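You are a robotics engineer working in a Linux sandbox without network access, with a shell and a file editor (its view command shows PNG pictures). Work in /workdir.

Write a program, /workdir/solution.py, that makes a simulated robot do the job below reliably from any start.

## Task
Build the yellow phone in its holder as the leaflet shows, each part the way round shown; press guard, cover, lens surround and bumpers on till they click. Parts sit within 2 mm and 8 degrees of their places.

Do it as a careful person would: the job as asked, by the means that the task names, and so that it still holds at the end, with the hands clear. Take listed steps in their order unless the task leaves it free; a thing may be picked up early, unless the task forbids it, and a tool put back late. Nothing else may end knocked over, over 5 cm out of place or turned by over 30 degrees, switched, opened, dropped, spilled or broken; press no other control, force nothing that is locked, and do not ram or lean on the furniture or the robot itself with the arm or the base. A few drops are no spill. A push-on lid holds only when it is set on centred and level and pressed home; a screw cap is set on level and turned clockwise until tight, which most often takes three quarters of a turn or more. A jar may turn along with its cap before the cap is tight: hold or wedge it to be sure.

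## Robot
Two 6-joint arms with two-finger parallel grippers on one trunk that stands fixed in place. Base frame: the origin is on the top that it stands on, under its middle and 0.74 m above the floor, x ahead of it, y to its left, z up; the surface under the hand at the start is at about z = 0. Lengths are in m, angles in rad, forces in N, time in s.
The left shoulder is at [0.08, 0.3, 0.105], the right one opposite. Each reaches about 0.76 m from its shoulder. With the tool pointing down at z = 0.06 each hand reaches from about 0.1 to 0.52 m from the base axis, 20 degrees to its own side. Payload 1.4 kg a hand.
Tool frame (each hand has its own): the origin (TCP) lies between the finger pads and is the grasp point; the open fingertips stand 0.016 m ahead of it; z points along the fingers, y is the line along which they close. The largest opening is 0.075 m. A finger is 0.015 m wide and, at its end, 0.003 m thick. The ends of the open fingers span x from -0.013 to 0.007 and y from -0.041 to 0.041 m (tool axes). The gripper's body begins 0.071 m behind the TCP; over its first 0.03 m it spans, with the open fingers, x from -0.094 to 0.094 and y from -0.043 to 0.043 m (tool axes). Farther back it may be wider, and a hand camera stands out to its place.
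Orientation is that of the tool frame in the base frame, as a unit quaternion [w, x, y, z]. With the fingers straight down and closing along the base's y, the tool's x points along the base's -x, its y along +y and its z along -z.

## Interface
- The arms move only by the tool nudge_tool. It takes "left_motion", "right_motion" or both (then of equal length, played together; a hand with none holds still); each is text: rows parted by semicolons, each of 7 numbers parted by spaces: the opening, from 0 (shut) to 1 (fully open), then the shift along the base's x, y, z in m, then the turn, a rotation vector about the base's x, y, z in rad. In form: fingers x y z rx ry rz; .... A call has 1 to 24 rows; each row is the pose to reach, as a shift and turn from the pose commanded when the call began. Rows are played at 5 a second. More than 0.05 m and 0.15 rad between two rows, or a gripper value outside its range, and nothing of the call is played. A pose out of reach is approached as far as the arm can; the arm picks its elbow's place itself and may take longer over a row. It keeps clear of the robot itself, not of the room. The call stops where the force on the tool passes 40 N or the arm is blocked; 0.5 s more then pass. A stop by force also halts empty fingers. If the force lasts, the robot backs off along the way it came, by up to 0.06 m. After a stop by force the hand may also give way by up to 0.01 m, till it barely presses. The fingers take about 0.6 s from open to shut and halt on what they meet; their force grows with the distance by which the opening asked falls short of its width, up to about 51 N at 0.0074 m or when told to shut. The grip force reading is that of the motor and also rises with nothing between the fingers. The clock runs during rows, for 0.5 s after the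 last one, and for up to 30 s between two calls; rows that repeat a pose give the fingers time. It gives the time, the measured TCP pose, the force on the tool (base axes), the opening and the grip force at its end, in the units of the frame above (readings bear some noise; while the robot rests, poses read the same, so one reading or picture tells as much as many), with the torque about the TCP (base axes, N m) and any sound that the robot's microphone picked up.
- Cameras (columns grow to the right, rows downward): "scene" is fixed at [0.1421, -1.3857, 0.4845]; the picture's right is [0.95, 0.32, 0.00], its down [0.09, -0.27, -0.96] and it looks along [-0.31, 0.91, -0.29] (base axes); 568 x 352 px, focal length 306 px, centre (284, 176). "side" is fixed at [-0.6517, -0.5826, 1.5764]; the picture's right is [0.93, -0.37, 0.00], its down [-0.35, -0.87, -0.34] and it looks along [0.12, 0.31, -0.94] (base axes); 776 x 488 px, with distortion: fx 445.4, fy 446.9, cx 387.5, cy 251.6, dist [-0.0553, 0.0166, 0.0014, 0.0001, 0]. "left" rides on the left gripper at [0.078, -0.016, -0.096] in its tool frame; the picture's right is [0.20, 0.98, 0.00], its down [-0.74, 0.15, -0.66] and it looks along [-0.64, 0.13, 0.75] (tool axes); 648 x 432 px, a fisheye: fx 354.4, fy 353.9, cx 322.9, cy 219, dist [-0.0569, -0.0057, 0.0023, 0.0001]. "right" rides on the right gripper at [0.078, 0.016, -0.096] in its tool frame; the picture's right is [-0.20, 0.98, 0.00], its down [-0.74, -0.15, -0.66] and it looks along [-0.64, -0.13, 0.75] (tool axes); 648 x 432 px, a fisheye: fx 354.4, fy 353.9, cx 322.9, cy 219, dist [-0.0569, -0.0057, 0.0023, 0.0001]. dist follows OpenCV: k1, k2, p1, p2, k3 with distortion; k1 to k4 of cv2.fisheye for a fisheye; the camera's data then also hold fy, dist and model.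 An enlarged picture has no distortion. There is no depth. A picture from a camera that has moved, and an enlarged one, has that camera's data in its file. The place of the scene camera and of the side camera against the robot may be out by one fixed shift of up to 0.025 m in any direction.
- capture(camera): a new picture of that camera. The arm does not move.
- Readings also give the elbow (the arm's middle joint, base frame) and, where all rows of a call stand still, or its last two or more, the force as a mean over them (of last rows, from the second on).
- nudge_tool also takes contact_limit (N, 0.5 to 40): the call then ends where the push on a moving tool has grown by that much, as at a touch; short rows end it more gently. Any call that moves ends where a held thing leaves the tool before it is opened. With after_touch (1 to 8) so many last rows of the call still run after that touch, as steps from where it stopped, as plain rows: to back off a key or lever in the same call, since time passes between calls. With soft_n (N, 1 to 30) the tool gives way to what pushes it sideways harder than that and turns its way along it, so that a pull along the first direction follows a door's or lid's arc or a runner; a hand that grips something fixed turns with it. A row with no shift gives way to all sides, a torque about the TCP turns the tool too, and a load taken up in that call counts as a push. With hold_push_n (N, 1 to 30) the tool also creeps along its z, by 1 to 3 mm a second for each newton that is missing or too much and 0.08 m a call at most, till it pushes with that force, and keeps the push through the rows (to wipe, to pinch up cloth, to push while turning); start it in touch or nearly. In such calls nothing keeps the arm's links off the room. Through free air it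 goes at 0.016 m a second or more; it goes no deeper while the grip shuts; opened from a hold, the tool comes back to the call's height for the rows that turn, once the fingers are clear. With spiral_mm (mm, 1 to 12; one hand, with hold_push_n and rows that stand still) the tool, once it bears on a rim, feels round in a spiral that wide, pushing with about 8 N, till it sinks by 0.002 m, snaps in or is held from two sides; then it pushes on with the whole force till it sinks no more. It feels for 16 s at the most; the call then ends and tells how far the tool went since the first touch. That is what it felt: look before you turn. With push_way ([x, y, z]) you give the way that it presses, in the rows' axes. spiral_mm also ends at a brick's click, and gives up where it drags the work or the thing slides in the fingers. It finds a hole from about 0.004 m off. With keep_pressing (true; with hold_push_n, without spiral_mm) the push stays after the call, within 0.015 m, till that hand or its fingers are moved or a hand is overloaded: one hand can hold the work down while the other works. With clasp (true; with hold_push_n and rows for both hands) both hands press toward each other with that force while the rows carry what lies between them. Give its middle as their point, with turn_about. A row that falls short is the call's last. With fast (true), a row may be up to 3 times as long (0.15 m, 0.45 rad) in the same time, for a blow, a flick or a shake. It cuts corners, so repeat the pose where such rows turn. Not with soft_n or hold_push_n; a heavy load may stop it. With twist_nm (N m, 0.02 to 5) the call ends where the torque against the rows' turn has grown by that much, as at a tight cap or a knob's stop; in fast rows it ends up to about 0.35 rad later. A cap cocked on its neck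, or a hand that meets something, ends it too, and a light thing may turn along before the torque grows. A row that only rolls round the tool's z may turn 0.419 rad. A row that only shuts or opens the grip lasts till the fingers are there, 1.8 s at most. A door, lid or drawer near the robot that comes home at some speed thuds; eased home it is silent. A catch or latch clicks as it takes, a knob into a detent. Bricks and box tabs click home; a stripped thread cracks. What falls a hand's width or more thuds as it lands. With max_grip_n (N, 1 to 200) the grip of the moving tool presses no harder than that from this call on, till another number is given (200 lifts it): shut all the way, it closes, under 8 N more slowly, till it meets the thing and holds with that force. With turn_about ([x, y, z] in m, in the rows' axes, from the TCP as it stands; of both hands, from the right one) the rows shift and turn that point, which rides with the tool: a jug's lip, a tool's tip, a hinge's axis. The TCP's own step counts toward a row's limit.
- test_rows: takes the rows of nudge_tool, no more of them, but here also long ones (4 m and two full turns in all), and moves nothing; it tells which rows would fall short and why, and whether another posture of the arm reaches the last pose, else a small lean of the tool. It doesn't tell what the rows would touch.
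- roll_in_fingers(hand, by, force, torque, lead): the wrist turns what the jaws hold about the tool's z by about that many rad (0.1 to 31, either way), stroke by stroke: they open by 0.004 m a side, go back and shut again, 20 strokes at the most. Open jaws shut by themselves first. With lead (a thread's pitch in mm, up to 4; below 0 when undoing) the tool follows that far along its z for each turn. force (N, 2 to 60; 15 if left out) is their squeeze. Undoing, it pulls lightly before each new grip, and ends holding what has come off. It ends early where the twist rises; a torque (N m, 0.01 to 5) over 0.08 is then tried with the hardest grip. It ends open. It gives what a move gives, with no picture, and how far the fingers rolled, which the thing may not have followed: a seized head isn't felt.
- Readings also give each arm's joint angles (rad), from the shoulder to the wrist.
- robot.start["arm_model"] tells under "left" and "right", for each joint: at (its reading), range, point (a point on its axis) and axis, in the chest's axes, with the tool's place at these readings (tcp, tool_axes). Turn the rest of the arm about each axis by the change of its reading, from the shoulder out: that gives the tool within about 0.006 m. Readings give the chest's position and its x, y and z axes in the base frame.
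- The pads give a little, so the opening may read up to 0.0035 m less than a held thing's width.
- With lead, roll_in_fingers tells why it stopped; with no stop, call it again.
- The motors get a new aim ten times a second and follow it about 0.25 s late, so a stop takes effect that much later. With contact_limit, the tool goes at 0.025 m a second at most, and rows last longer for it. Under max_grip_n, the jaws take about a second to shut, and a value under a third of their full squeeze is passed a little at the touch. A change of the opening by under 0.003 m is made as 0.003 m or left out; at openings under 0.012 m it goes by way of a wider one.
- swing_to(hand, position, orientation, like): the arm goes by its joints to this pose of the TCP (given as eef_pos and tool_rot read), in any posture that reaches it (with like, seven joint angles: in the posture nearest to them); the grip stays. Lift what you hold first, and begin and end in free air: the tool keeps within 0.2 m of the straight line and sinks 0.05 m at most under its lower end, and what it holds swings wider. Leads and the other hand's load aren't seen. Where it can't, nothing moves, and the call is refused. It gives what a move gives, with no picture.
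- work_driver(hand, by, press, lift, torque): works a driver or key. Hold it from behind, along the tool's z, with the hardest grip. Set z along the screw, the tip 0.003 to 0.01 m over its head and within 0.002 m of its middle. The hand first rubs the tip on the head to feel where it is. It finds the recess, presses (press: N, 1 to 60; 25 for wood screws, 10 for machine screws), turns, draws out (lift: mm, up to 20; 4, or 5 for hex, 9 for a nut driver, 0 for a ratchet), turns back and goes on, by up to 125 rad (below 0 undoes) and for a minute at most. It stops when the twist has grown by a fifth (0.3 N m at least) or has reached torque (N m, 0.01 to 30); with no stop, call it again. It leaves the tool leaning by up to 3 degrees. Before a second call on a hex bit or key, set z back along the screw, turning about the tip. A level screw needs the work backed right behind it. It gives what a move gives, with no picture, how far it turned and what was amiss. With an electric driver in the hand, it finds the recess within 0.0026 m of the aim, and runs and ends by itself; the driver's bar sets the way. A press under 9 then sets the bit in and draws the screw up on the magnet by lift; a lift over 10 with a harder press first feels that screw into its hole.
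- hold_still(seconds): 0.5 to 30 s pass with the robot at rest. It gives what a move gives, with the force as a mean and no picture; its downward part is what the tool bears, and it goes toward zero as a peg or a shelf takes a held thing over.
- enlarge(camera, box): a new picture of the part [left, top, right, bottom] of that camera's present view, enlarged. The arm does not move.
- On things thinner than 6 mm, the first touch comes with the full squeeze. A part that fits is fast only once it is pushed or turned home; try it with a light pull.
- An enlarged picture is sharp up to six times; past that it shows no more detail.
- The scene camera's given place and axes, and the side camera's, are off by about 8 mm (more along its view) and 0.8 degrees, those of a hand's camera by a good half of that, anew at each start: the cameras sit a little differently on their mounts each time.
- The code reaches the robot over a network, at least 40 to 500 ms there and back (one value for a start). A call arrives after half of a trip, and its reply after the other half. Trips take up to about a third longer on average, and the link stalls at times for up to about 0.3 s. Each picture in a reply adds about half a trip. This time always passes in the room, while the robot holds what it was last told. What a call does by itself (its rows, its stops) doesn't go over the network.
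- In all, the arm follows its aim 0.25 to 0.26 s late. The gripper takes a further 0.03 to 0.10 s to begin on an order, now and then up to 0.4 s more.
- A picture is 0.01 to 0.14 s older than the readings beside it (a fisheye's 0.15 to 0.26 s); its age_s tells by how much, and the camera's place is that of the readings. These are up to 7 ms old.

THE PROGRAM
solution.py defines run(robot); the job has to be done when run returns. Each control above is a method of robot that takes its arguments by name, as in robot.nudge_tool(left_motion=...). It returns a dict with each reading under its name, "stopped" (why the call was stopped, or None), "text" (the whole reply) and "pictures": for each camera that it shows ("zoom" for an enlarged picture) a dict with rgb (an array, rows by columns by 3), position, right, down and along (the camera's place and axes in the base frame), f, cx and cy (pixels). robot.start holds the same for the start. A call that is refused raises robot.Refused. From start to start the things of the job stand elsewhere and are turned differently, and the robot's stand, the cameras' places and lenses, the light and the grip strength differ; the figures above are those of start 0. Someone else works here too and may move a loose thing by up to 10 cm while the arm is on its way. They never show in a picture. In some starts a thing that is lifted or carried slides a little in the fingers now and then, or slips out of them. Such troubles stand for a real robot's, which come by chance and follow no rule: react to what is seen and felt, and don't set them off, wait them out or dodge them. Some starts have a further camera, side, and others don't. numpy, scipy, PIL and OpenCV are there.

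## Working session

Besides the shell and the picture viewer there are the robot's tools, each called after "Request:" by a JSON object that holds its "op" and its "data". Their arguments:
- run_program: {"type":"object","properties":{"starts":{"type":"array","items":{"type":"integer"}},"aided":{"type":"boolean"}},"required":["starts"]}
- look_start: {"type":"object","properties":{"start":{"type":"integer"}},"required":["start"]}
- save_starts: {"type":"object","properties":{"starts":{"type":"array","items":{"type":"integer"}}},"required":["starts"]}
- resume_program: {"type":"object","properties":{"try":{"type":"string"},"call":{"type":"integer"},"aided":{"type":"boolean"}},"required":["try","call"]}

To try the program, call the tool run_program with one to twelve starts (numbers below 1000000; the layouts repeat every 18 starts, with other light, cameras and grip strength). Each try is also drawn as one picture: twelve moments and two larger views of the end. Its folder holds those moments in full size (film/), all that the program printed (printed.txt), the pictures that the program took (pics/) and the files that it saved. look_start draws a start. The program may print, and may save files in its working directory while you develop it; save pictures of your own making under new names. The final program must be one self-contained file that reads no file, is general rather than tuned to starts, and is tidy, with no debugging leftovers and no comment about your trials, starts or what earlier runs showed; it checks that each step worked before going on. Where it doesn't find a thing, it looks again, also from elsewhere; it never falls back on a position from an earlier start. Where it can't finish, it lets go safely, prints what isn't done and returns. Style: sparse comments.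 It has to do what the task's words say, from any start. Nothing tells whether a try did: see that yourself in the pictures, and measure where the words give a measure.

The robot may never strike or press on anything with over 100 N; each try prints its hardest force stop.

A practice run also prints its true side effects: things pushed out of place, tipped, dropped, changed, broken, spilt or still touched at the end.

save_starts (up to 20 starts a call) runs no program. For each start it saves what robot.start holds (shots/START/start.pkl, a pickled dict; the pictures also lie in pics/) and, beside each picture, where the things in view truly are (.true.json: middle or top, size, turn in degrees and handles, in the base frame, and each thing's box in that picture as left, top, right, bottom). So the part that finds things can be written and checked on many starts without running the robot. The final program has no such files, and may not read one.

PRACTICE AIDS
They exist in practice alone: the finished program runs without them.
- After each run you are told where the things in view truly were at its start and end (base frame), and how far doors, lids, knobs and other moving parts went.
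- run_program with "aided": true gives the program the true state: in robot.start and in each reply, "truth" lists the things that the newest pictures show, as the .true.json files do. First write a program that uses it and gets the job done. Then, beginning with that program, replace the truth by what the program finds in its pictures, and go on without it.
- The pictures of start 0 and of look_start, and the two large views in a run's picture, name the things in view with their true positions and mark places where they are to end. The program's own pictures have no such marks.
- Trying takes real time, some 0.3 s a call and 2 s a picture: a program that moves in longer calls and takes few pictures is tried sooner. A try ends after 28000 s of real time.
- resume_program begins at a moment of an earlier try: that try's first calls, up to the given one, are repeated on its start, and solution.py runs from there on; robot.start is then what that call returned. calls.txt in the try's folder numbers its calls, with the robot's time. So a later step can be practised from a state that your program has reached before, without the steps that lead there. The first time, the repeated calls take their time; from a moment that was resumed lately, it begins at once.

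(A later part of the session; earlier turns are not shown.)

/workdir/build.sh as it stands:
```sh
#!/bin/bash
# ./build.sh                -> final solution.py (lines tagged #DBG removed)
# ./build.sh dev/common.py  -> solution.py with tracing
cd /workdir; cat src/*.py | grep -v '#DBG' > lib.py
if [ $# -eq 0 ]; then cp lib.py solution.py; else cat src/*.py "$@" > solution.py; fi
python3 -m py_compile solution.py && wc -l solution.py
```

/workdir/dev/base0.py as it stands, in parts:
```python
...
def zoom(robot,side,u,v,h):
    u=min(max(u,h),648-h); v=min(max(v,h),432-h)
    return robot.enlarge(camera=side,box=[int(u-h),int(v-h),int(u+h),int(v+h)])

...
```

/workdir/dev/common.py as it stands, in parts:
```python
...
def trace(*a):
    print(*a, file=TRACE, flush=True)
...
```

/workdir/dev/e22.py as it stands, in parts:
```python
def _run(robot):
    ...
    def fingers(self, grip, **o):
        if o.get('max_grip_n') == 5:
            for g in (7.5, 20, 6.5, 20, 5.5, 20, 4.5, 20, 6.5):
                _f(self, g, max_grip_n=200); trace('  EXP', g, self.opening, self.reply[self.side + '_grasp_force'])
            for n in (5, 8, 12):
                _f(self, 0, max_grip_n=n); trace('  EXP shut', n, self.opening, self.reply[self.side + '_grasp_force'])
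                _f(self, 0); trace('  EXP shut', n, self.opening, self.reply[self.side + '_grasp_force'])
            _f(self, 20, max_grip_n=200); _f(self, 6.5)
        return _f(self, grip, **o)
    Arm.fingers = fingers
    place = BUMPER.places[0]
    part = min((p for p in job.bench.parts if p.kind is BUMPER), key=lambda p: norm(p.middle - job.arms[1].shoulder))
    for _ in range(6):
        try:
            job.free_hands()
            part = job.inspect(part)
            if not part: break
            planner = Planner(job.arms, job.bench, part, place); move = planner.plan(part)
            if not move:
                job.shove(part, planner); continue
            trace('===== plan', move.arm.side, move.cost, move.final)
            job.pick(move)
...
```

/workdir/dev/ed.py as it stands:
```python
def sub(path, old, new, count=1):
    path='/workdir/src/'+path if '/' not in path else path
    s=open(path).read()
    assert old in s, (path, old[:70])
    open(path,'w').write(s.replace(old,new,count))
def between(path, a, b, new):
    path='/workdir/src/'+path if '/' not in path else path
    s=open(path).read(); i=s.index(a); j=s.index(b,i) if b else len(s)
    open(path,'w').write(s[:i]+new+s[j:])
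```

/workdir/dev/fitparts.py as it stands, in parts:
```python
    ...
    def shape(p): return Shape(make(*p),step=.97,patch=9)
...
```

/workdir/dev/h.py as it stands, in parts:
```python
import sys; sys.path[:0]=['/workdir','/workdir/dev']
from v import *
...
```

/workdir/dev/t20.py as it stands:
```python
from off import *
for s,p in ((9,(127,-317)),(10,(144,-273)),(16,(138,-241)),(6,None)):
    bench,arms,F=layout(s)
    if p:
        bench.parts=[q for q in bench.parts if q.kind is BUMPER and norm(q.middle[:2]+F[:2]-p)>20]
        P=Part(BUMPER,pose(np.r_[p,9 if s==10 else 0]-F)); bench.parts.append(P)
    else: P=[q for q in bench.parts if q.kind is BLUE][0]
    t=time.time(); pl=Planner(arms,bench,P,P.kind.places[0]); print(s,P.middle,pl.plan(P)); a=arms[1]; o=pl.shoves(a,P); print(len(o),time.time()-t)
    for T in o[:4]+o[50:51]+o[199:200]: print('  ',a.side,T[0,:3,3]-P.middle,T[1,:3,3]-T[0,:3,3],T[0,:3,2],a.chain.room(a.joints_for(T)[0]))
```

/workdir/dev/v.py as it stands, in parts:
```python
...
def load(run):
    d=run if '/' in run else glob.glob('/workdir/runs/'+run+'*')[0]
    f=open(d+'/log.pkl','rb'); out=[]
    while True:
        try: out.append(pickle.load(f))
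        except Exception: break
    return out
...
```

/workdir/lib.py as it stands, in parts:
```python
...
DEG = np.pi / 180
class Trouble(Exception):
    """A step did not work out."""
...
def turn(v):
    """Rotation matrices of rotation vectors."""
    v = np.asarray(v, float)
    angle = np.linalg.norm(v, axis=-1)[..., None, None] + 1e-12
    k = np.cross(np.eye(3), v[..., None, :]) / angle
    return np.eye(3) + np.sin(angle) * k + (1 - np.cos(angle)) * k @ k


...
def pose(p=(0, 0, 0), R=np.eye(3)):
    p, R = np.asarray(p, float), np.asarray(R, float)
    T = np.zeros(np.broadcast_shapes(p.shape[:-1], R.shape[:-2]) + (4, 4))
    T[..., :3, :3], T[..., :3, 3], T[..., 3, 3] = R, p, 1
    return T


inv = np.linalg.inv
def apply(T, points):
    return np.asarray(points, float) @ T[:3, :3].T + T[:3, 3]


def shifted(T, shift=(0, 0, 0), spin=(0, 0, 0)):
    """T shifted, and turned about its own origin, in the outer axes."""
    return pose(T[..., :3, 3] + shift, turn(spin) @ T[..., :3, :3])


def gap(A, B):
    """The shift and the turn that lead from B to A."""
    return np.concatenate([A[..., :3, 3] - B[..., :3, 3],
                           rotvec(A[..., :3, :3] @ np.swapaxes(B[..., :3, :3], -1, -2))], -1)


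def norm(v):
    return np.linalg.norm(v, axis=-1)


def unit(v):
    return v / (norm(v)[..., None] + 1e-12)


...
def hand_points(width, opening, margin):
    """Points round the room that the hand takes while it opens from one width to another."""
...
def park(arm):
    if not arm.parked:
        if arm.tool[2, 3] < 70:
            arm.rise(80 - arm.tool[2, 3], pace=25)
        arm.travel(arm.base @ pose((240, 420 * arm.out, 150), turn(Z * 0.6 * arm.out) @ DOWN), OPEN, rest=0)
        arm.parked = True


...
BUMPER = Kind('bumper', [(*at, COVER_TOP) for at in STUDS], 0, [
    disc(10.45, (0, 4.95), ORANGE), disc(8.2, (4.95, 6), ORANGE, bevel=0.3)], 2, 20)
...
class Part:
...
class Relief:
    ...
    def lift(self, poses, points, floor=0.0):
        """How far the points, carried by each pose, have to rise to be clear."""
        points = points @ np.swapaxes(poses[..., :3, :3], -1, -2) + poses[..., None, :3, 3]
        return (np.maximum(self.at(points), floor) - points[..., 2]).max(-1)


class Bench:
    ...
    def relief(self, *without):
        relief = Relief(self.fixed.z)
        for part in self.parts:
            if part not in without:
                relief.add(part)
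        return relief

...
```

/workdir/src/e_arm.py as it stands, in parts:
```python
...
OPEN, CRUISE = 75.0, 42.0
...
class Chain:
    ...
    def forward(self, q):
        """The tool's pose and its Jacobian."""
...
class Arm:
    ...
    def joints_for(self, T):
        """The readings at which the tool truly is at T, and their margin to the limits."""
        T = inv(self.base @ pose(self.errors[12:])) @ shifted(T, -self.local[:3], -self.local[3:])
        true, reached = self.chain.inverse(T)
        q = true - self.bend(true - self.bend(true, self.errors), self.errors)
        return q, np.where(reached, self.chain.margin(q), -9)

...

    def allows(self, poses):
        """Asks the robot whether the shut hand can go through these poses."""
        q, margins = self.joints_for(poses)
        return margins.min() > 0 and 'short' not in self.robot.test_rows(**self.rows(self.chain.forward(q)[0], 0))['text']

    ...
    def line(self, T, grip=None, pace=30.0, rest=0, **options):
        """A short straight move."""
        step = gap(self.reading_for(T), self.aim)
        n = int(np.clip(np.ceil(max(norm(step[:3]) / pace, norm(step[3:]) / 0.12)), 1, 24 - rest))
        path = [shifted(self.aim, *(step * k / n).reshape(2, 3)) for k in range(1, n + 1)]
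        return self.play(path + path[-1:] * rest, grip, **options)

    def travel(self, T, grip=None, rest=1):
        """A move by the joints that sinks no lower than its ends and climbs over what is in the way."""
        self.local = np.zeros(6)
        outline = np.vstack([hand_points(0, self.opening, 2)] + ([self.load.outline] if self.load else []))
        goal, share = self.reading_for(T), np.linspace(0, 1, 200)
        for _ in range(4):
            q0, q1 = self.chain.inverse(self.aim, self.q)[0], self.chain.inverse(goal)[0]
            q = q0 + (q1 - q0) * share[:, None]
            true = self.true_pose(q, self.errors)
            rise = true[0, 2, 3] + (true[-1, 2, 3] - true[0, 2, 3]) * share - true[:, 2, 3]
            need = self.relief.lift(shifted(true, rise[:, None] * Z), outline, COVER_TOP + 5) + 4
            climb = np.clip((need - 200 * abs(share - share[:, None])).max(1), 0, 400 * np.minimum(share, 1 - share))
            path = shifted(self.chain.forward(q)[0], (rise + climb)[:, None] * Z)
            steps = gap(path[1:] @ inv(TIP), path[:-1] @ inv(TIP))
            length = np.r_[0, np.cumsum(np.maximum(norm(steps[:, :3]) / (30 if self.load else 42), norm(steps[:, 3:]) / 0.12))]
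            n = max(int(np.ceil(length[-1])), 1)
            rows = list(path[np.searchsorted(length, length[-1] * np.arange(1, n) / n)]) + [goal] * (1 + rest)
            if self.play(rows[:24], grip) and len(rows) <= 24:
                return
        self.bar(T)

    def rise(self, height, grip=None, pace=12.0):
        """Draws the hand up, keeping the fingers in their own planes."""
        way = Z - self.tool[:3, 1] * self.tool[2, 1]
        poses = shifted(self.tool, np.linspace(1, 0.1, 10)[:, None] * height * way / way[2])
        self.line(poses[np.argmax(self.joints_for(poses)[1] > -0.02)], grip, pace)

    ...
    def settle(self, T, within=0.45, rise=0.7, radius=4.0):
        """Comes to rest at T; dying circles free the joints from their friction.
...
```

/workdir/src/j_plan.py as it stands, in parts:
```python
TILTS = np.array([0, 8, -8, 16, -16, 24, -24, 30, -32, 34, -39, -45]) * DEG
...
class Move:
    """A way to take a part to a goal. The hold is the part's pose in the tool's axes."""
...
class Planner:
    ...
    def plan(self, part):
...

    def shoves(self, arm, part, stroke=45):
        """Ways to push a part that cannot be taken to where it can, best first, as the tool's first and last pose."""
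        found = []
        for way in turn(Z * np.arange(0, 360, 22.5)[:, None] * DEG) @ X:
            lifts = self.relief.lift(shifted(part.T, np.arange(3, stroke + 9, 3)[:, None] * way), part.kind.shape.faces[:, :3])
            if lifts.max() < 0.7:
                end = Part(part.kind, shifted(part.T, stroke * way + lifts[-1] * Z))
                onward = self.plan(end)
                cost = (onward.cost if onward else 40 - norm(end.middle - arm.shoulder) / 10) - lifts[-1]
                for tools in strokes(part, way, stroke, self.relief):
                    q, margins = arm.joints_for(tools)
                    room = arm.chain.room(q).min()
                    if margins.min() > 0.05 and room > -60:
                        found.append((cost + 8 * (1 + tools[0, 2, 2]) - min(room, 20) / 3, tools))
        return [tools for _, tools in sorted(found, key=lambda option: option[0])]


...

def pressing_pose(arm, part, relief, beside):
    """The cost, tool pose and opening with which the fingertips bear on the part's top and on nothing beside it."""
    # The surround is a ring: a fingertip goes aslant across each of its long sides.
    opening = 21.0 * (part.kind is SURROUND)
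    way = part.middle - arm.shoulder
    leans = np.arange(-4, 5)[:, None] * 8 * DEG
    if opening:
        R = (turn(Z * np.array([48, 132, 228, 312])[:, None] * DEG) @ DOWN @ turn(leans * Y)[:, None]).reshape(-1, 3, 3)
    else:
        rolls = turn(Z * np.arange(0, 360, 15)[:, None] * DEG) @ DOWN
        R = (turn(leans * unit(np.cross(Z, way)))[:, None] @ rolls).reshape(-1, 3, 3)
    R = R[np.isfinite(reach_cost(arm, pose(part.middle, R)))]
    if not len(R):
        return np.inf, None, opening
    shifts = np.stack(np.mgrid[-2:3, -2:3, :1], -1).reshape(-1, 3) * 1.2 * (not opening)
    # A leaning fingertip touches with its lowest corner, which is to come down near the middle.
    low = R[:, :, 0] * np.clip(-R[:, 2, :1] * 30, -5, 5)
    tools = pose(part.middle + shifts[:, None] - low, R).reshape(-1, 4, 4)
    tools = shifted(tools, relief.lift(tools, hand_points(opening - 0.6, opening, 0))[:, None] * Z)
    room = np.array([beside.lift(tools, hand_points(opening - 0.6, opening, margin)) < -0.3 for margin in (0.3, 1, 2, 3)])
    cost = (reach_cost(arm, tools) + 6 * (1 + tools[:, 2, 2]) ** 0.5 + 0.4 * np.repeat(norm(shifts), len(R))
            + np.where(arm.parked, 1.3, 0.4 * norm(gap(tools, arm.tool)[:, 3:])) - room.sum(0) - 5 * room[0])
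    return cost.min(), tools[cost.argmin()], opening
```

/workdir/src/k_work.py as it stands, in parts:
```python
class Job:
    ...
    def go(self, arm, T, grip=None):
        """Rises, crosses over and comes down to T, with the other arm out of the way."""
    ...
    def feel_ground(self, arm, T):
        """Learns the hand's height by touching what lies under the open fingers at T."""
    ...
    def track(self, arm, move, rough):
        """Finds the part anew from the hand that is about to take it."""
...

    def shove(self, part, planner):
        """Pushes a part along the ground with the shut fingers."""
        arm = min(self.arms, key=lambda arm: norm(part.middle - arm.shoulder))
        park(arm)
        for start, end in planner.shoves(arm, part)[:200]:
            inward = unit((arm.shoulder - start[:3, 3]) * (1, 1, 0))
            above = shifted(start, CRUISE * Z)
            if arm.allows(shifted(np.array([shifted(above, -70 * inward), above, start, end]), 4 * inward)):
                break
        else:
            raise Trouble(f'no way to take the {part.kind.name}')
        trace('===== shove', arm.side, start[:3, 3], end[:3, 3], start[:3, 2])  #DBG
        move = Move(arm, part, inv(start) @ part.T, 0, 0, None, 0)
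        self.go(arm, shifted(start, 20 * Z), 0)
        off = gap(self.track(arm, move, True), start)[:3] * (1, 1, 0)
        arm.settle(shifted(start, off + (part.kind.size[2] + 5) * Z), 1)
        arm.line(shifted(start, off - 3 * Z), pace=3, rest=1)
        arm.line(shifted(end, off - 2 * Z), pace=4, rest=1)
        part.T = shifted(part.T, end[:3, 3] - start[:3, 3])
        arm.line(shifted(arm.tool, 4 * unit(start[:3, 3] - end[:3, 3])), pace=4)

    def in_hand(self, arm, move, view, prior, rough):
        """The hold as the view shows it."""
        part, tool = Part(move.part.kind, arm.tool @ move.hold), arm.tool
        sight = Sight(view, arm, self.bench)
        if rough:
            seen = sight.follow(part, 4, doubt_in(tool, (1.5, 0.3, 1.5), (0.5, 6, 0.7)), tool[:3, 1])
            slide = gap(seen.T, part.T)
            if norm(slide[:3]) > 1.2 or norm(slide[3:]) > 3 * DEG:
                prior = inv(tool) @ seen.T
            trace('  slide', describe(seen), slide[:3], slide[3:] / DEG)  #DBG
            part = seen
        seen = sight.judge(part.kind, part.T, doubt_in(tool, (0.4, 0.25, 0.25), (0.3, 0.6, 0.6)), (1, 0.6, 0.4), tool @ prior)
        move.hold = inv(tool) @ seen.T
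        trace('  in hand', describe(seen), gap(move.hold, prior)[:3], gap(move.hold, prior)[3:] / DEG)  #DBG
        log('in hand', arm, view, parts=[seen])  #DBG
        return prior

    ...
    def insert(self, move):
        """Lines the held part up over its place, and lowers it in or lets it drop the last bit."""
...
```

```bash
cd /workdir && cat > /tmp/ed1.py <<'EOF'
import sys; sys.path.insert(0,'/workdir/dev')
from ed import *
between('j_plan.py','    def shoves(','def pressing_pose(','''    def shoves(self, arm, part, length=45):
        """Ways to push a part that cannot be taken to where it can, best first: the tool's two poses and the opening."""
        found = []
        for way in turn(Z * np.arange(0, 360, 22.5)[:, None] * DEG) @ X:
            path = shifted(part.T, np.arange(3, length + 9, 3)[:, None] * way)
            lifts = self.relief.lift(path, part.kind.shape.faces[:, :3])
            options = []
            for tools, opening in strokes(part, way, length, self.relief) if lifts.max() < 0.7 else []:
                q, margins = arm.joints_for(tools)
                room = arm.chain.room(q).min()
                if margins.min() > 0.05 and room > -40:
                    options.append((8 * (1 + tools[0, 2, 2]) - min(room, 20) / 3, tools, opening))
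            if options:
                onward = self.plan(Part(part.kind, shifted(part.T, length * way + lifts[-1] * Z)))
                found += [(cost + (onward.cost if onward else 25) - lifts[-1], *rest) for cost, *rest in options]
        return [option[1:] for option in sorted(found, key=lambda option: option[0])]


def strokes(part, way, length, relief):
    """First and last poses in which the hind one of the open fingers pushes a part along the ground."""
    hull, side = apply(part.T, part.kind.hull), np.cross(way, Z)
    for opening, sign, tilt in product((OPEN, np.ptp(hull @ way) + 8), (1, -1), TILTS):
        R = turn(way * sign * tilt) @ np.c_[-sign * side, sign * way, -Z]
        spot = way * ((hull @ way).min() - 3 + opening / 2) + side * (part.middle @ side)
        tools = pose(spot + np.arange(-2, length + 2, 2)[:, None] * way - R[:, 0] * np.sign(-R[2, 0].round(2)) * 2, R)
        level = relief.lift(tools, hand_points(opening - 2, opening, 1)).max()
        if opening <= OPEN and level - 5.6 * abs(R[2, 0]) < min(hull[:, 2].min() + 3, hull[:, 2].max()):
            yield shifted(tools[[1, -1]], (level - 1) * Z), opening


''')
between('k_work.py','    def shove(',"    def in_hand(",'''    def shove(self, part, planner):
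        """Pushes a part along the ground with one finger."""
        arm = min(self.arms, key=lambda arm: norm(part.middle - arm.shoulder))
        park(arm)
        for (start, end), opening in planner.shoves(arm, part)[:100]:
            inward = unit((arm.shoulder - start[:3, 3]) * (1, 1, 0))
            above = shifted(start, CRUISE * Z)
            if arm.allows(shifted(np.array([shifted(above, -70 * inward), above, start, end]), 3 * inward), opening):
                break
        else:
            raise Trouble(f'no way to take the {part.kind.name}')
        trace('===== shove', arm.side, start[:3, 3], end[:3, 3], start[:3, 2], opening)  #DBG
        move = Move(arm, part, inv(start) @ part.T, 0, opening, None, 0)
        self.go(arm, shifted(start, 20 * Z), opening)
        off = gap(self.track(arm, move, True), start)[:3] * (1, 1, 0)
        arm.settle(shifted(start, off + (part.kind.size[2] + 5) * Z), 1)
        self.feel_ground(arm, shifted(start, off))
        arm.line(shifted(start, off + 0.5 * Z), pace=3, rest=1)
        arm.line(shifted(end, off + 0.5 * Z), pace=4, rest=1)
        part.T = shifted(part.T, end[:3, 3] - start[:3, 3])
        arm.line(shifted(arm.tool, 3 * unit(start[:3, 3] - end[:3, 3])), pace=4)
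        arm.rise(15, pace=5)

''')
sub('e_arm.py','''    def allows(self, poses):
        """Asks the robot whether the shut hand can go through these poses."""''','''    def allows(self, poses, grip):
        """Asks the robot whether the hand can go through these poses."""''')
sub('e_arm.py',"self.chain.forward(q)[0], 0))['text']","self.chain.forward(q)[0], grip))['text']")
sub('/workdir/dev/t20.py',"for T in o[:4]","for T,op in o[:6]")
sub('/workdir/dev/t20.py',"print('  ',a.side,","print('  ',op,")
sub('/workdir/dev/t20.py',",(6,None)","")
between('/workdir/dev/e22.py',"            for g in (7.5","        return _f","""            def show(): return '%.1f/%.0f%s' % (self.opening, self.reply[self.side + '_grasp_force'], '!' if self.reply['stopped'] else '')
            for name, steps in (('5,0', [(0, 5), (0, None)]), ('2,0,5', [(0, 2), (0, None), (0, 5)]), ('11,5', [(11, 200), (0, 5), (0, None)]), ('7@5', [(7, 5), (0, None), (0, None)]), ('8.5@5', [(8.5, 5), (0, None), (0, None)])):
                out = []
                for k in range(6):
                    _f(self, 15 + k, max_grip_n=200)
                    out.append(' '.join([(_f(self, g, **({'max_grip_n': n} if n else {})), show())[1] for g, n in steps]))
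                trace('  EXP', name, ' | '.join(out))
            _f(self, 20, max_grip_n=200)
""")
sub('/workdir/dev/e22.py',"part = min((p for p in job.bench.parts if p.kind is BUMPER), key=lambda p: norm(p.middle - job.arms[1].shoulder))","part = min((p for p in job.bench.parts if p.kind is BUMPER), key=lambda p: norm(p.middle - job.arms[1].shoulder))")
sub('/workdir/dev/e22.py',"for _ in range(6):\n        try","for _ in range(4):\n        try")
EOF
python3 /tmp/ed1.py && ./build.sh && python3 dev/t20.py && ./build.sh dev/common.py dev/e22.py
```

```text
2105 solution.py
9 [-243. -257.    3.] None
96 32.38858652114868
   75.0 [ 19.48 -21.93  -0.7 ] [ 32.53 -32.53   0.  ] [-0.35 -0.35 -0.87] [-8.46 31.22]
   75.0 [  9.61 -27.72  -0.7 ] [ 17.6 -42.5   0. ] [-0.46 -0.19 -0.87] [-7.9  26.01]
   75.0 [29.34  1.66  1.31] [46.  0.  0.] [ 0.    0.56 -0.83] [-9.58 32.71]
   75.0 [ 19.41 -21.99  -1.32] [ 32.53 -32.53   0.  ] [-0.29 -0.29 -0.91] [-11.81  28.78]
   75.0 [29.34  1.73  1.7 ] [46.  0.  0.] [ 0.    0.5  -0.87] [-11.26  31.51]
   75.0 [ 26.4  -12.81  -0.7 ] [ 42.5 -17.6   0. ] [-0.19 -0.46 -0.87] [-12.93  30.76]
   18.449999999999847 [-0.52 -1.93 -0.7 ] [ 32.53 -32.53   0.  ] [-0.35 -0.35 -0.87] [-29.75   6.31]
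10 [-126. -213.   12.] None
241 39.510353088378906
   75.0 [ 26.43 -12.74  -0.31] [ 42.5 -17.6   0. ] [-0.21 -0.52 -0.83] [14.17 50.75]
   75.0 [ 9.68 27.7  -0.31] [17.6 42.5  0. ] [-0.52  0.21 -0.83] [14.45 48.16]
   75.0 [19.53 21.87 -0.31] [32.53 32.53  0.  ] [-0.4   0.4  -0.83] [12.44 52.44]
   75.0 [ 26.4  -12.81  -0.7 ] [ 42.5 -17.6   0. ] [-0.19 -0.46 -0.87] [11.64 48.78]
   75.0 [ 9.61 27.72 -0.7 ] [17.6 42.5  0. ] [-0.46  0.19 -0.87] [11.64 45.93]
   75.0 [19.48 21.93 -0.7 ] [32.53 32.53  0.  ] [-0.35  0.35 -0.87] [10.37 50.86]
   75.0 [ 26.3  -13.04  -3.08] [ 42.5 -17.6   0. ] [-0.05 -0.13 -0.99] [-2.2  38.26]
   18.417786137508074 [ 2.16  0.19 -2.18] [17.6 42.5  0. ] [ 0.25 -0.11 -0.96] [-39.87  -1.52]
16 [-232. -131.    3.] <lib.Move object at 0x7fc855508ef0>
164 38.511592388153076
   75.0 [-1.73 29.34  0.04] [ 0. 46.  0.] [-0.5   0.   -0.87] [21.02 53.99]
   75.0 [ 9.52 27.76 -1.32] [17.6 42.5  0. ] [-0.38  0.16 -0.91] [17.06 57.56]
   75.0 [-1.83 29.34 -1.32] [ 0. 46.  0.] [-0.41  0.   -0.91] [16.54 50.39]
   75.0 [ 9.43 27.8  -2.18] [17.6 42.5  0. ] [-0.25  0.11 -0.96] [12.81 54.31]
   75.0 [-1.92 29.34 -2.18] [ 0. 46.  0.] [-0.28  0.   -0.96] [10.46 45.57]
   75.0 [ 9.38 27.82 -3.08] [17.6 42.5  0. ] [-0.13  0.05 -0.99] [ 8.82 51.3 ]
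   18.44999999999885 [-0.58  2.   -1.32] [32.53 32.53  0.  ] [-0.29  0.29 -0.91] [-13.39  30.56]
2208 solution.py
```

Request:
{"op": "run_program", "data": {"starts": [9,28,16,27]}}

```text
start 9: the program ran to its end; ended at 471 s after 304 calls; force stops 0; side effects: none; picture: runs/029_start9/film.png
truly, at the start (base frame, m): large camera module middle [0.391, 0.186, 0.013], turned -47.0 degrees; blue camera module middle [0.38, 0.234, 0.004], turned -143.0 degrees; red earpiece middle [0.282, 0.119, 0.012], turned -119.0 degrees; black loudspeaker middle [0.356, -0.163, 0.013], turned 37.0 degrees; green port board middle [0.365, -0.23, 0.018], turned -90.0 degrees; green logic board middle [0.45, 0.075, 0.018], turned -90.0 degrees; orange-banded battery middle [0.489, -0.201, 0.013], turned -131.0 degrees; white board guard middle [0.45, 0.145, 0.018], turned -90.0 degrees; ribbed back cover middle [0.48, -0.06, 0.019], turned -90.0 degrees; silver lens surround middle [0.465, -0.275, 0.018], turned -90.0 degrees; orange corner bumper middle [0.27, -0.349, 0.003], turned 11.0 degrees; orange corner bumper middle [0.263, -0.304, 0.012], turned -22.0 degrees; purple screen cloth middle [0.467, 0.408, 0.014], its own corners [[0.36, 0.452, 0.009], [0.376, 0.429, 0.001], [0.546, 0.384, 0.001], [0.541, 0.49, 0.001]], 36% lying open; yellow polishing cloth middle [0.458, -0.489, 0.016], its own corners [[0.453, -0.492, 0.001], [0.412, -0.581, 0.002], [0.473, -0.597, 0.009], [0.538, -0.372, 0.003]], 36% lying open; yellow phone frame middle [0.37, -0.06, 0.016], turned -90.0 degrees; blue work board middle [0.38, -0.06, 0.009], turned -90.0 degrees
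truly, at the end (base frame, m): large camera module middle [0.391, 0.186, 0.013], turned -47.0 degrees; red earpiece middle [0.282, 0.119, 0.012], turned -119.0 degrees; vibration motor middle [0.248, 0.116, 0.012], turned 144.0 degrees; black loudspeaker middle [0.356, -0.163, 0.013], turned 37.0 degrees; green port board middle [0.365, -0.23, 0.018], turned -90.0 degrees; green logic board middle [0.45, 0.075, 0.018], turned -90.0 degrees; orange-banded battery middle [0.489, -0.201, 0.013], turned -131.0 degrees; white board guard middle [0.45, 0.145, 0.018], turned -90.0 degrees; ribbed back cover middle [0.48, -0.06, 0.019], turned -90.0 degrees; silver lens surround middle [0.465, -0.275, 0.018], turned -90.0 degrees; orange corner bumper middle [0.208, -0.156, 0.003], turned -33.0 degrees; orange corner bumper middle [0.287, -0.066, 0.012], turned -59.0 degrees; orange corner bumper middle [0.263, -0.304, 0.012], turned -22.0 degrees; yellow phone frame middle [0.37, -0.06, 0.016], turned -90.0 degrees; blue work board middle [0.38, -0.06, 0.009], turned -90.0 degrees; purple screen cloth middle [0.467, 0.408, 0.014], its own corners [[0.36, 0.452, 0.009], [0.376, 0.429, 0.001], [0.546, 0.384, 0.001], [0.541, 0.49, 0.001]], 36% lying open

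start 28: the program crashed; ended at 36 s after 26 calls; force stops 0; side effects: none; picture: runs/029_start28/film.png
truly, at the start (base frame, m): large camera module middle [0.279, 0.188, 0.013], turned -92.0 degrees; blue camera module middle [0.433, -0.064, 0.013], turned 161.0 degrees; selfie camera module middle [0.392, 0.094, 0.012], turned 5.0 degrees; black loudspeaker middle [0.434, -0.261, 0.013], turned -75.0 degrees; green port board middle [0.265, -0.23, 0.018], turned -90.0 degrees; green logic board middle [0.35, 0.075, 0.018], turned -90.0 degrees; orange-banded battery middle [0.425, -0.182, 0.013], turned -101.0 degrees; white board guard middle [0.35, 0.145, 0.018], turned -90.0 degrees; ribbed back cover middle [0.38, -0.06, 0.019], turned -90.0 degrees; silver lens surround middle [0.365, -0.275, 0.018], turned -90.0 degrees; purple screen cloth middle [0.367, 0.408, 0.014], its own corners [[0.26, 0.452, 0.009], [0.276, 0.429, 0.001], [0.446, 0.384, 0.001], [0.441, 0.49, 0.001]], 36% lying open; yellow polishing cloth middle [0.358, -0.489, 0.016], its own corners [[0.353, -0.492, 0.001], [0.312, -0.581, 0.002], [0.373, -0.597, 0.009], [0.438, -0.372, 0.003]], 36% lying open; blue work board middle [0.28, -0.06, 0.009], turned -90.0 degrees; yellow phone frame middle [0.27, -0.06, 0.016], turned -90.0 degrees; grey work board middle [0.32, -0.325, -0.156], turned -90.0 degrees; phone building leaflet middle [0.575, -0.06, 0.133], turned -90.0 degrees
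truly, at the end (base frame, m): large camera module middle [0.279, 0.188, 0.013], turned -92.0 degrees; blue camera module middle [0.433, -0.064, 0.013], turned 161.0 degrees; selfie camera module middle [0.392, 0.094, 0.012], turned 5.0 degrees; red earpiece middle [0.219, 0.054, 0.012], turned -54.0 degrees; black loudspeaker middle [0.434, -0.261, 0.013], turned -75.0 degrees; green port board middle [0.265, -0.23, 0.018], turned -90.0 degrees; green logic board middle [0.35, 0.075, 0.018], turned -90.0 degrees; orange-banded battery middle [0.425, -0.182, 0.013], turned -101.0 degrees; white board guard middle [0.35, 0.145, 0.018], turned -90.0 degrees; ribbed back cover middle [0.38, -0.06, 0.019], turned -90.0 degrees; silver lens surround middle [0.365, -0.275, 0.018], turned -90.0 degrees; orange corner bumper middle [0.144, -0.273, 0.012], turned 84.0 degrees; orange corner bumper middle [0.154, -0.24, 0.012], turned 144.0 degrees; yellow polishing cloth middle [0.358, -0.489, 0.016], its own corners [[0.353, -0.492, 0.001], [0.312, -0.581, 0.002], [0.373, -0.597, 0.009], [0.438, -0.372, 0.003]], 36% lying open; yellow phone frame middle [0.27, -0.06, 0.016], turned -90.0 degrees; blue work board middle [0.28, -0.06, 0.009], turned -90.0 degrees
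Traceback (most recent call last):
  File "solution.py", line 2172, in run
    _run(robot)
    ~~~~^^^^^^^
  File "solution.py", line 2178, in _run
    job = Job(robot); job.survey()
                      ~~~~~~~~~~^^
  File "solution.py", line 1736, in survey
    settle_in(arm)
    ~~~~~~~~~^^^^^
  File "solution.py", line 846, in settle_in
    raise Trouble(f'the {arm.side} hand did not find the phone')
<run_path>.Trouble: the left hand did not find the phone

start 16: the program ran to its end; ended at 470 s after 258 calls; force stops 1, the hardest at 40 N; side effects: none; picture: runs/029_start16/film.png
truly, at the start (base frame, m): large camera module middle [0.544, -0.142, 0.01], turned -59.0 degrees; blue camera module middle [0.562, -0.109, 0.004], turned 168.0 degrees; selfie camera module middle [0.514, 0.109, 0.012], turned 18.0 degrees; vibration motor middle [0.296, -0.212, 0.012], turned -147.0 degrees; black loudspeaker middle [0.414, -0.301, 0.013], turned 48.0 degrees; green port board middle [0.365, -0.28, 0.018], turned -90.0 degrees; green logic board middle [0.45, 0.025, 0.018], turned -90.0 degrees; orange-banded battery middle [0.496, -0.272, 0.013], turned 180.0 degrees; white board guard middle [0.45, 0.095, 0.018], turned -90.0 degrees; ribbed back cover middle [0.48, -0.11, 0.019], turned -90.0 degrees; silver lens surround middle [0.465, -0.325, 0.018], turned -90.0 degrees; orange corner bumper middle [0.235, -0.261, 0.012], turned -32.0 degrees; orange corner bumper middle [0.261, -0.234, 0.012], turned -132.0 degrees; purple screen cloth middle [0.467, 0.358, 0.014], its own corners [[0.36, 0.402, 0.009], [0.376, 0.379, 0.001], [0.546, 0.334, 0.001], [0.541, 0.44, 0.001]], 36% lying open; yellow phone frame middle [0.37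, -0.11, 0.016], turned -90.0 degrees; blue work board middle [0.38, -0.11, 0.009], turned -90.0 degrees
truly, at the end (base frame, m): large camera module middle [0.544, -0.142, 0.01], turned -59.0 degrees; blue camera module middle [0.562, -0.109, 0.004], turned 168.0 degrees; selfie camera module middle [0.514, 0.109, 0.012], turned 18.0 degrees; red earpiece middle [0.228, -0.172, 0.012], turned -135.0 degrees; vibration motor middle [0.296, -0.212, 0.012], turned -147.0 degrees; black loudspeaker middle [0.414, -0.301, 0.013], turned 48.0 degrees; green port board middle [0.365, -0.28, 0.018], turned -90.0 degrees; green logic board middle [0.45, 0.025, 0.018], turned -90.0 degrees; orange-banded battery middle [0.496, -0.272, 0.013], turned 180.0 degrees; white board guard middle [0.45, 0.095, 0.018], turned -90.0 degrees; ribbed back cover middle [0.48, -0.11, 0.019], turned -90.0 degrees; silver lens surround middle [0.465, -0.325, 0.018], turned -90.0 degrees; orange corner bumper middle [0.287, -0.064, 0.012], turned -69.0 degrees; orange corner bumper middle [0.235, -0.261, 0.012], turned -32.0 degrees; orange corner bumper middle [0.261, -0.234, 0.012], turned -132.0 degrees; yellow phone frame middle [0.37, -0.11, 0.016], turned -90.0 degrees

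start 27: the program ran to its end; ended at 583 s after 294 calls; force stops 0; side effects: none; picture: runs/029_start27/film.png
truly, at the start (base frame, m): large camera module middle [0.391, 0.186, 0.013], turned -47.0 degrees; blue camera module middle [0.38, 0.234, 0.004], turned -143.0 degrees; red earpiece middle [0.282, 0.119, 0.012], turned -119.0 degrees; black loudspeaker middle [0.356, -0.163, 0.013], turned 37.0 degrees; green port board middle [0.365, -0.23, 0.018], turned -90.0 degrees; green logic board middle [0.45, 0.075, 0.018], turned -90.0 degrees; orange-banded battery middle [0.489, -0.201, 0.013], turned -131.0 degrees; white board guard middle [0.45, 0.145, 0.018], turned -90.0 degrees; ribbed back cover middle [0.48, -0.06, 0.019], turned -90.0 degrees; silver lens surround middle [0.465, -0.275, 0.018], turned -90.0 degrees; orange corner bumper middle [0.27, -0.349, 0.003], turned 11.0 degrees; orange corner bumper middle [0.263, -0.304, 0.012], turned -22.0 degrees; purple screen cloth middle [0.467, 0.408, 0.014], its own corners [[0.36, 0.452, 0.009], [0.376, 0.429, 0.001], [0.546, 0.384, 0.001], [0.541, 0.49, 0.001]], 36% lying open; yellow polishing cloth middle [0.458, -0.489, 0.016], its own corners [[0.453, -0.492, 0.001], [0.412, -0.581, 0.002], [0.473, -0.597, 0.009], [0.538, -0.372, 0.003]], 36% lying open; yellow phone frame middle [0.37, -0.06, 0.016], turned -90.0 degrees; blue work board middle [0.38, -0.06, 0.009], turned -90.0 degrees
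truly, at the end (base frame, m): red earpiece middle [0.282, 0.119, 0.012], turned -119.0 degrees; vibration motor middle [0.248, 0.116, 0.012], turned 144.0 degrees; black loudspeaker middle [0.356, -0.163, 0.013], turned 37.0 degrees; green port board middle [0.365, -0.23, 0.018], turned -90.0 degrees; green logic board middle [0.45, 0.075, 0.018], turned -90.0 degrees; orange-banded battery middle [0.489, -0.201, 0.013], turned -131.0 degrees; ribbed back cover middle [0.48, -0.06, 0.019], turned -90.0 degrees; silver lens surround middle [0.465, -0.275, 0.018], turned -90.0 degrees; orange corner bumper middle [0.208, -0.156, 0.003], turned -33.0 degrees; orange corner bumper middle [0.199, -0.3, 0.003], turned 74.0 degrees; orange corner bumper middle [0.27, -0.349, 0.003], turned 11.0 degrees; orange corner bumper middle [0.263, -0.304, 0.012], turned -22.0 degrees; purple screen cloth middle [0.467, 0.408, 0.014], its own corners [[0.36, 0.452, 0.009], [0.376, 0.429, 0.001], [0.546, 0.384, 0.001], [0.541, 0.49, 0.001]], 36% lying open; blue pressure bar middle [0.355, -0.468, -0.151], turned -90.0 degrees; grey work board middle [0.42, -0.325, -0.156], turned -90.0 degrees; yellow phone frame middle [0.37, -0.06, 0.016], turned -90.0 degrees
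```

```bash
cd /workdir && cut -c1-200 runs/029_start28/trace.txt | head -20; ls runs/029_start28/pics; for s in 9 16 27; do echo "## $s"; sed -n '/inspect bumper/,$p' runs/029_start$s/trace.txt | grep -E 'EXP|=====|!!!|inspect b|held|force on|END|ground' | cut -c1-260 ; done
```

```text
.2 l 6  [241.3 420.6 148.5] off [-1.3 -0.6  1.4] [-0.2 -0.2  0.5] F [1.3 1.3 0.9] op 75.0  
.4 r 6  [ 242.  -420.1  150.5] off [-2.   0.1 -0.5] [ 0.3 -0.1 -0.5] F [ 1.3 -0.4  2.1] op 75.0  
.7 l 12  [269.3 110.3 131.6] off [ 0.7 -0.3 -1.7] [0.2 0.2 0.2] F [-1.   1.  -2.5] op 75.0  
.11 l 5  [300.8 250.2 128.8] off [-0.8 -0.2  1.2] [-0.2 -0.2  0.3] F [2.1 0.1 1.2] op 75.0  
.15 l 8  [198.7  20.3 129.9] off [ 1.3 -0.3  0.1] [0.3 0.2 0.1] F [-0.3  0.2 -0.6] op 75.0  
.19 l 7  [381.  148.7 129.9] off [-1.   1.3  0.1] [ 0.1  0.7 -0. ] F [-3.7  1.6 -1.9] op 75.0  
.22 l 4  [269.9 110.9 126.7] off [ 0.1 -0.9  3.3] [ 0.  -0.1  0.1] F [ 1.3 -1.8  1.2] op 75.0  
.26 l 5  [301.  250.7 129.3] off [-1.  -0.7  0.6] [-0.1 -0.1 -0. ] F [-0.3 -0.6 -1.3] op 75.0  
.30 l 8  [200.4  19.7 127.7] off [-0.4  0.3  2.3] [0.5 0.2 0.1] F [ 0.1  0.  -0.6] op 75.0  
.34 l 7  [382.7 150.5 130.8] off [-2.7 -0.5 -0.8] [0.2 0.9 0.2] F [-3.2  2.5 -2.2] op 75.0  
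Traceback (most recent call last):
  File "solution.py", line 2172, in run
    _run(robot)
    ~~~~^^^^^^^
  File "solution.py", line 2178, in _run
    job = Job(robot); job.survey()
                      ~~~~~~~~~~^^
  File "solution.py", line 1736, in survey
    settle_in(arm)
    ~~~~~~~~~^^^^^
000_left.json
000_left.png
000_right.json
000_right.png
000_scene.json
000_scene.png
000_side.json
000_side.png
005_zoom.json
005_zoom.png
006_left.json
006_left.png
008_zoom.json
008_zoom.png
009_left.json
009_left.png
012_zoom.json
012_zoom.png
013_left.json
013_left.png
015_zoom.json
015_zoom.png
016_left.json
016_left.png
019_zoom.json
019_zoom.png
020_left.json
020_left.png
023_zoom.json
023_zoom.png
024_left.json
024_left.png
026_zoom.json
026_zoom.png
027_left.json
027_left.png
030_zoom.json
030_zoom.png
031_left.json
031_left.png
## 9
  inspect bumper [-245.9 -256.     2.9] t0 y-15 w297 sh0.74 su0.88
===== shove right [-226.52 -234.05    3.7 ] [-193.99 -201.52    3.7 ] [-0.29  0.29 -0.91] 75.0
  ground -0.4536804546378006
  inspect bumper [-213.9 -225.6    3. ] t0 y-5 w280 sh0.75 su0.97
===== plan right 6.001332676367006 True
!!! the right hand did not get to [-217. -229.    4.]
  inspect bumper [-214.  -225.5    2.9] t0 y-4 w277 sh0.74 su1.00
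===== shove right [-194.56 -247.48    1.68] [-162.04 -280.01    1.68] [-0.29 -0.29 -0.91] 75.0
  ground -0.6637421514615753
  inspect bumper [-182.8 -254.1    2.9] t0 y-8 w278 sh0.75 su1.00
===== plan right 2.152255908303487 True
  ground 0.6173021119170499
  EXP 5,0 6.4/36 6.4/36 | 9.4/4 9.4/4 | 7.4/9 7.8/8 | 8.6/3 8.6/4 | 8.2/6 8.2/6 | 7.0/9 7.7/8
  EXP 2,0,5 7.4/7 8.0/6 8.0/6 | 8.6/4 8.6/4 8.6/4 | 9.4/2 9.4/2 6.6/19 | 8.2/5 8.2/6 8.2/6 | 8.6/3 8.6/4 8.6/4 | 7.0/8 8.0/6 8.0/6
  EXP 11,5 11.0/0 7.7/9 7.7/8 | 10.6/0 5.4/50 7.7/8 | 10.7/0 7.2/9 7.7/8 | 10.7/0 7.4/9 7.7/8 | 10.7/0 7.0/8 7.7/7 | 10.7/0 7.4/9 7.7/7
  EXP 7@5 7.4/11 7.7/7 7.7/7 | 8.3/5 8.3/5 8.3/4 | 7.8/7 7.8/7 7.8/7 | 7.4/10 7.4/6 7.7/7 | 8.3/5 8.3/5 8.3/4 | 7.8/7 7.8/7 7.8/7
  EXP 8.5@5 7.4/9 6.1/28 6.1/27 | 9.0/3 9.0/3 9.0/3 | 8.5/5 8.5/4 8.5/4 | 8.2/6 8.2/6 8.2/6 | 8.8/3 8.8/3 8.8/3 | 12.5/0 6.1/22 6.1/22
  held 7.7 10.45
END real 424 s, cpu 128 s, 284 MB
## 16
  inspect bumper [-233.7 -132.     3. ] t0 y-5 w312 sh0.75 su0.92
===== shove right [-235.4  -102.68    3.02] [-235.4   -56.68    3.02] [-0.5   0.   -0.87] 75.0
  ground -0.6555819372738783
  inspect bumper [-233.2  -90.7    2.9] t0 y-5 w236 sh0.73 su0.89
===== plan right 2.2193361810762613 True
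  ground 0.3475219484389128
  EXP 5,0 8.1/6 8.1/7 | 6.2/9 7.6/9 | 7.3/8 7.8/7 | 7.6/9 7.6/9 | 7.0/18 6.7/18 | 6.4/49 5.9/39
  EXP 2,0,5 7.6/7 8.1/5 8.1/6 | 9.0/3 9.0/3 9.0/3 | 7.6/7 8.1/5 8.1/6 | 7.6/8 8.1/6 8.1/6 | 8.7/3 8.7/4 8.7/3 | 6.7/17 6.7/17 6.7/17
  EXP 11,5 10.6/0 7.6/9 7.8/7 | 10.9/0 7.3/9 7.6/9 | 10.4/0 7.3/9 7.8/7 | 10.9/0 7.3/8 7.6/10 | 11.5/0 8.1/6 8.1/6 | 10.9/0 7.6/8 7.6/8
.381 r 2 {'max_grip_n': 5} [-238.2  -91.4    3. ] off [ 0.2  0.3 -1.1] [ 0.1 -0.3 -0.2] F [ 0.7 -0.8  0.4] op 7.0 BROKEN ['stopped in row 2 (right hand): the held thing left the tool; the commanded pose is now the measured one']
.392 r 2 {'max_grip_n': 5} [-238.2  -91.4    3. ] off [0. 0. 0.] [0. 0. 0.] F [-0.1  0.2  0.4] op 6.2 BROKEN ['stopped in row 2 (right hand): the held thing left the tool; the commanded pose is now the measured one']
  EXP 7@5 7.3/10 7.6/9 7.6/9 | 8.1/5 8.1/6 8.1/6 | 7.0/13! 7.6/8 7.6/8 | 8.1/6 8.1/5 8.1/5 | 6.2/23! 7.8/7 7.8/6 | 8.7/4 8.7/4 8.7/4
.405 r 2  [-236.7  -90.6    5.2] off [-1.5 -0.8 -2.2] [-0.1  0.3  0.1] F [-0.3  1.   1.3] op 5.9 BROKEN ['stopped in row 1 (right hand): the force on the tool passed its limit at 40 N (the readings are from after the stop); the commanded pose is now the measur
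  EXP 8.5@5 7.3/10 5.9/24! 5.9/24 | 8.7/4 8.7/4 8.7/3 | 7.0/20 6.4/21 6.4/21 | 9.0/3 6.2/22 6.2/22 | 7.0/13 8.7/4 8.7/4 | 6.4/21 6.2/21 6.2/21
  held 7.8 10.45
END real 387 s, cpu 99 s, 281 MB
## 27
  inspect bumper [-246.  -256.3    2.9] t0 y-9 w286 sh0.74 su0.87
===== shove right [-226.57 -234.26    3.7 ] [-194.05 -201.73    3.7 ] [-0.29  0.29 -0.91] 75.0
  ground 0.407884248295868
  inspect bumper [-215.7 -227.1    3. ] t0 y5 w237 sh0.70 su0.85
===== plan right 6.552902753074056 True
!!! the right hand did not get to [-218. -232.    4.]
  inspect bumper [-215.7 -227.3    3. ] t0 y-1 w229 sh0.74 su0.89
===== shove right [-196.19 -249.18    2.3 ] [-163.67 -281.71    2.3 ] [-0.35 -0.35 -0.87] 75.0
  ground -0.7050128110056431
  inspect bumper [-186.  -257.1    2.9] t180 y1 w224 sh0.72 su1.00
===== plan right 2.240298672424192 True
  ground 0.941261943942171
  EXP 5,0 8.2/8 8.2/8 | 6.2/24 6.2/23 | 7.3/9 7.7/7 | 8.3/5 8.3/5 | 5.4/50 7.7/7 | 7.7/8 7.7/8
  EXP 2,0,5 5.8/47 8.2/6 8.2/6 | 8.9/2 8.9/3 6.4/25 | 5.6/50 8.2/6 8.2/6 | 8.9/3 8.9/3 6.2/24 | 9.1/3 9.1/2 6.4/22 | 5.6/51 8.0/6 8.2/6
  EXP 11,5 11.0/0 7.8/9 7.8/8 | 10.8/0 6.5/5 6.5/6 | 11.5/0 0.0/0 0.0/0 | 11.0/0 0.0/10 0.0/10 | 11.0/0 0.0/11 0.0/10 | 11.0/0 0.0/10 0.0/10
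  EXP 7@5 6.0/0 0.0/11 0.0/10 | 6.0/0 0.0/10 0.0/10 | 6.0/0 0.0/10 0.0/11 | 6.0/0 0.0/11 0.0/10 | 8.0/0 0.0/0 0.0/0 | 6.0/0 0.0/11 0.0/10
  EXP 8.5@5 8.2/0 0.5/0 0.5/0 | 7.0/0 0.0/1 0.0/1 | 8.0/0 0.0/0 0.0/0 | 8.0/0 0.0/0 0.0/0 | 8.0/0 0.0/0 0.0/0 | 8.2/0 0.2/0 0.2/0
  held 0.0 10.45
!!! the fingers did not get hold of the bumper
END real 423 s, cpu 127 s, 281 MB
```

```bash
cd /workdir && ./build.sh >/dev/null; cat > dev/t22.py <<'EOF'
from h import *
import glob
from PIL import Image
d=sys.argv[1]
def pic(n):
    j=json.load(open(n[:-4]+'.json')); j={k:(np.array(v) if isinstance(v,list) else v) for k,v in j.items()}; j['rgb']=np.array(Image.open(n).convert('RGB')); return j
names=sorted(glob.glob(d+'/pics/*zoom.png'))[:2]+sorted(glob.glob(d+'/pics/*left.png'))[1:3]
ims=[cv2.resize(pic(n)['rgb'],None,fx=500/pic(n)['rgb'].shape[0],fy=500/pic(n)['rgb'].shape[0]) for n in names]
print(pic(names[0]).keys())
a=np.hstack(ims[:2]); b=np.hstack(ims[2:]); W=max(a.shape[1],b.shape[1])
Image.fromarray(np.vstack([np.pad(x,((0,0),(0,W-x.shape[1]),(0,0))) for x in (a,b)])).save('/workdir/pics/a.jpg')
EOF
python3 dev/t22.py runs/029_start28
```

```text
dict_keys(['position', 'right', 'down', 'along', 'f', 'cx', 'cy', 'age_s', 'rgb'])
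```

View /workdir/pics/a.jpg

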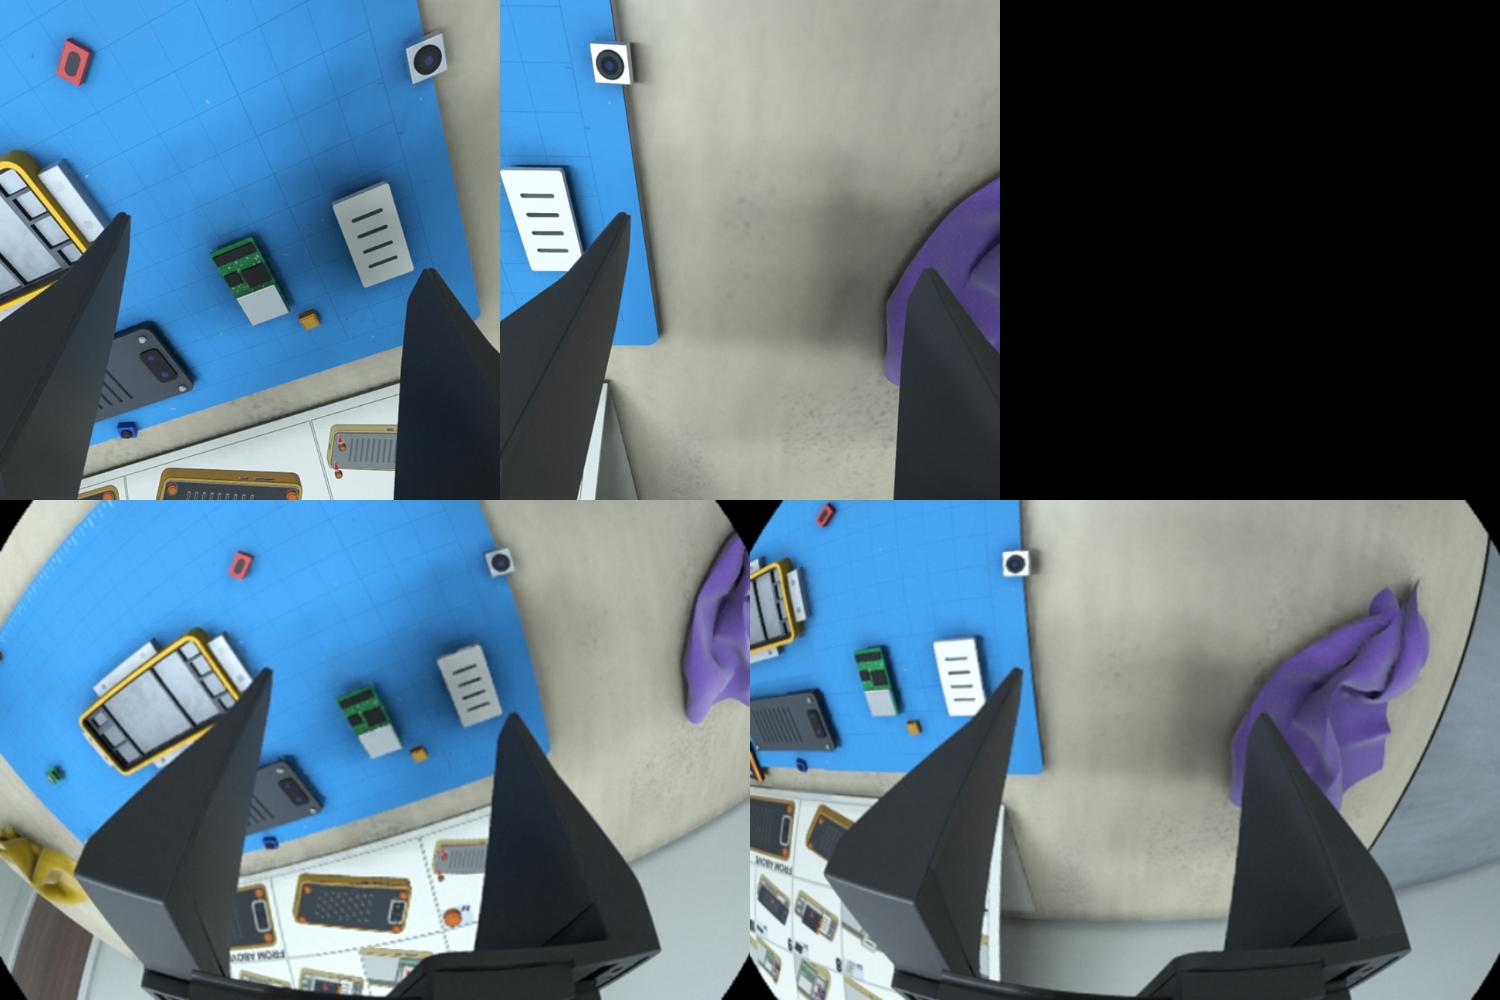

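Request:
{"op": "save_starts", "data": {"starts": [28]}}

```text
shots/28: start.pkl, pics/000_scene.true.json, pics/000_right.true.json, pics/000_left.true.json, pics/000_side.true.json
```

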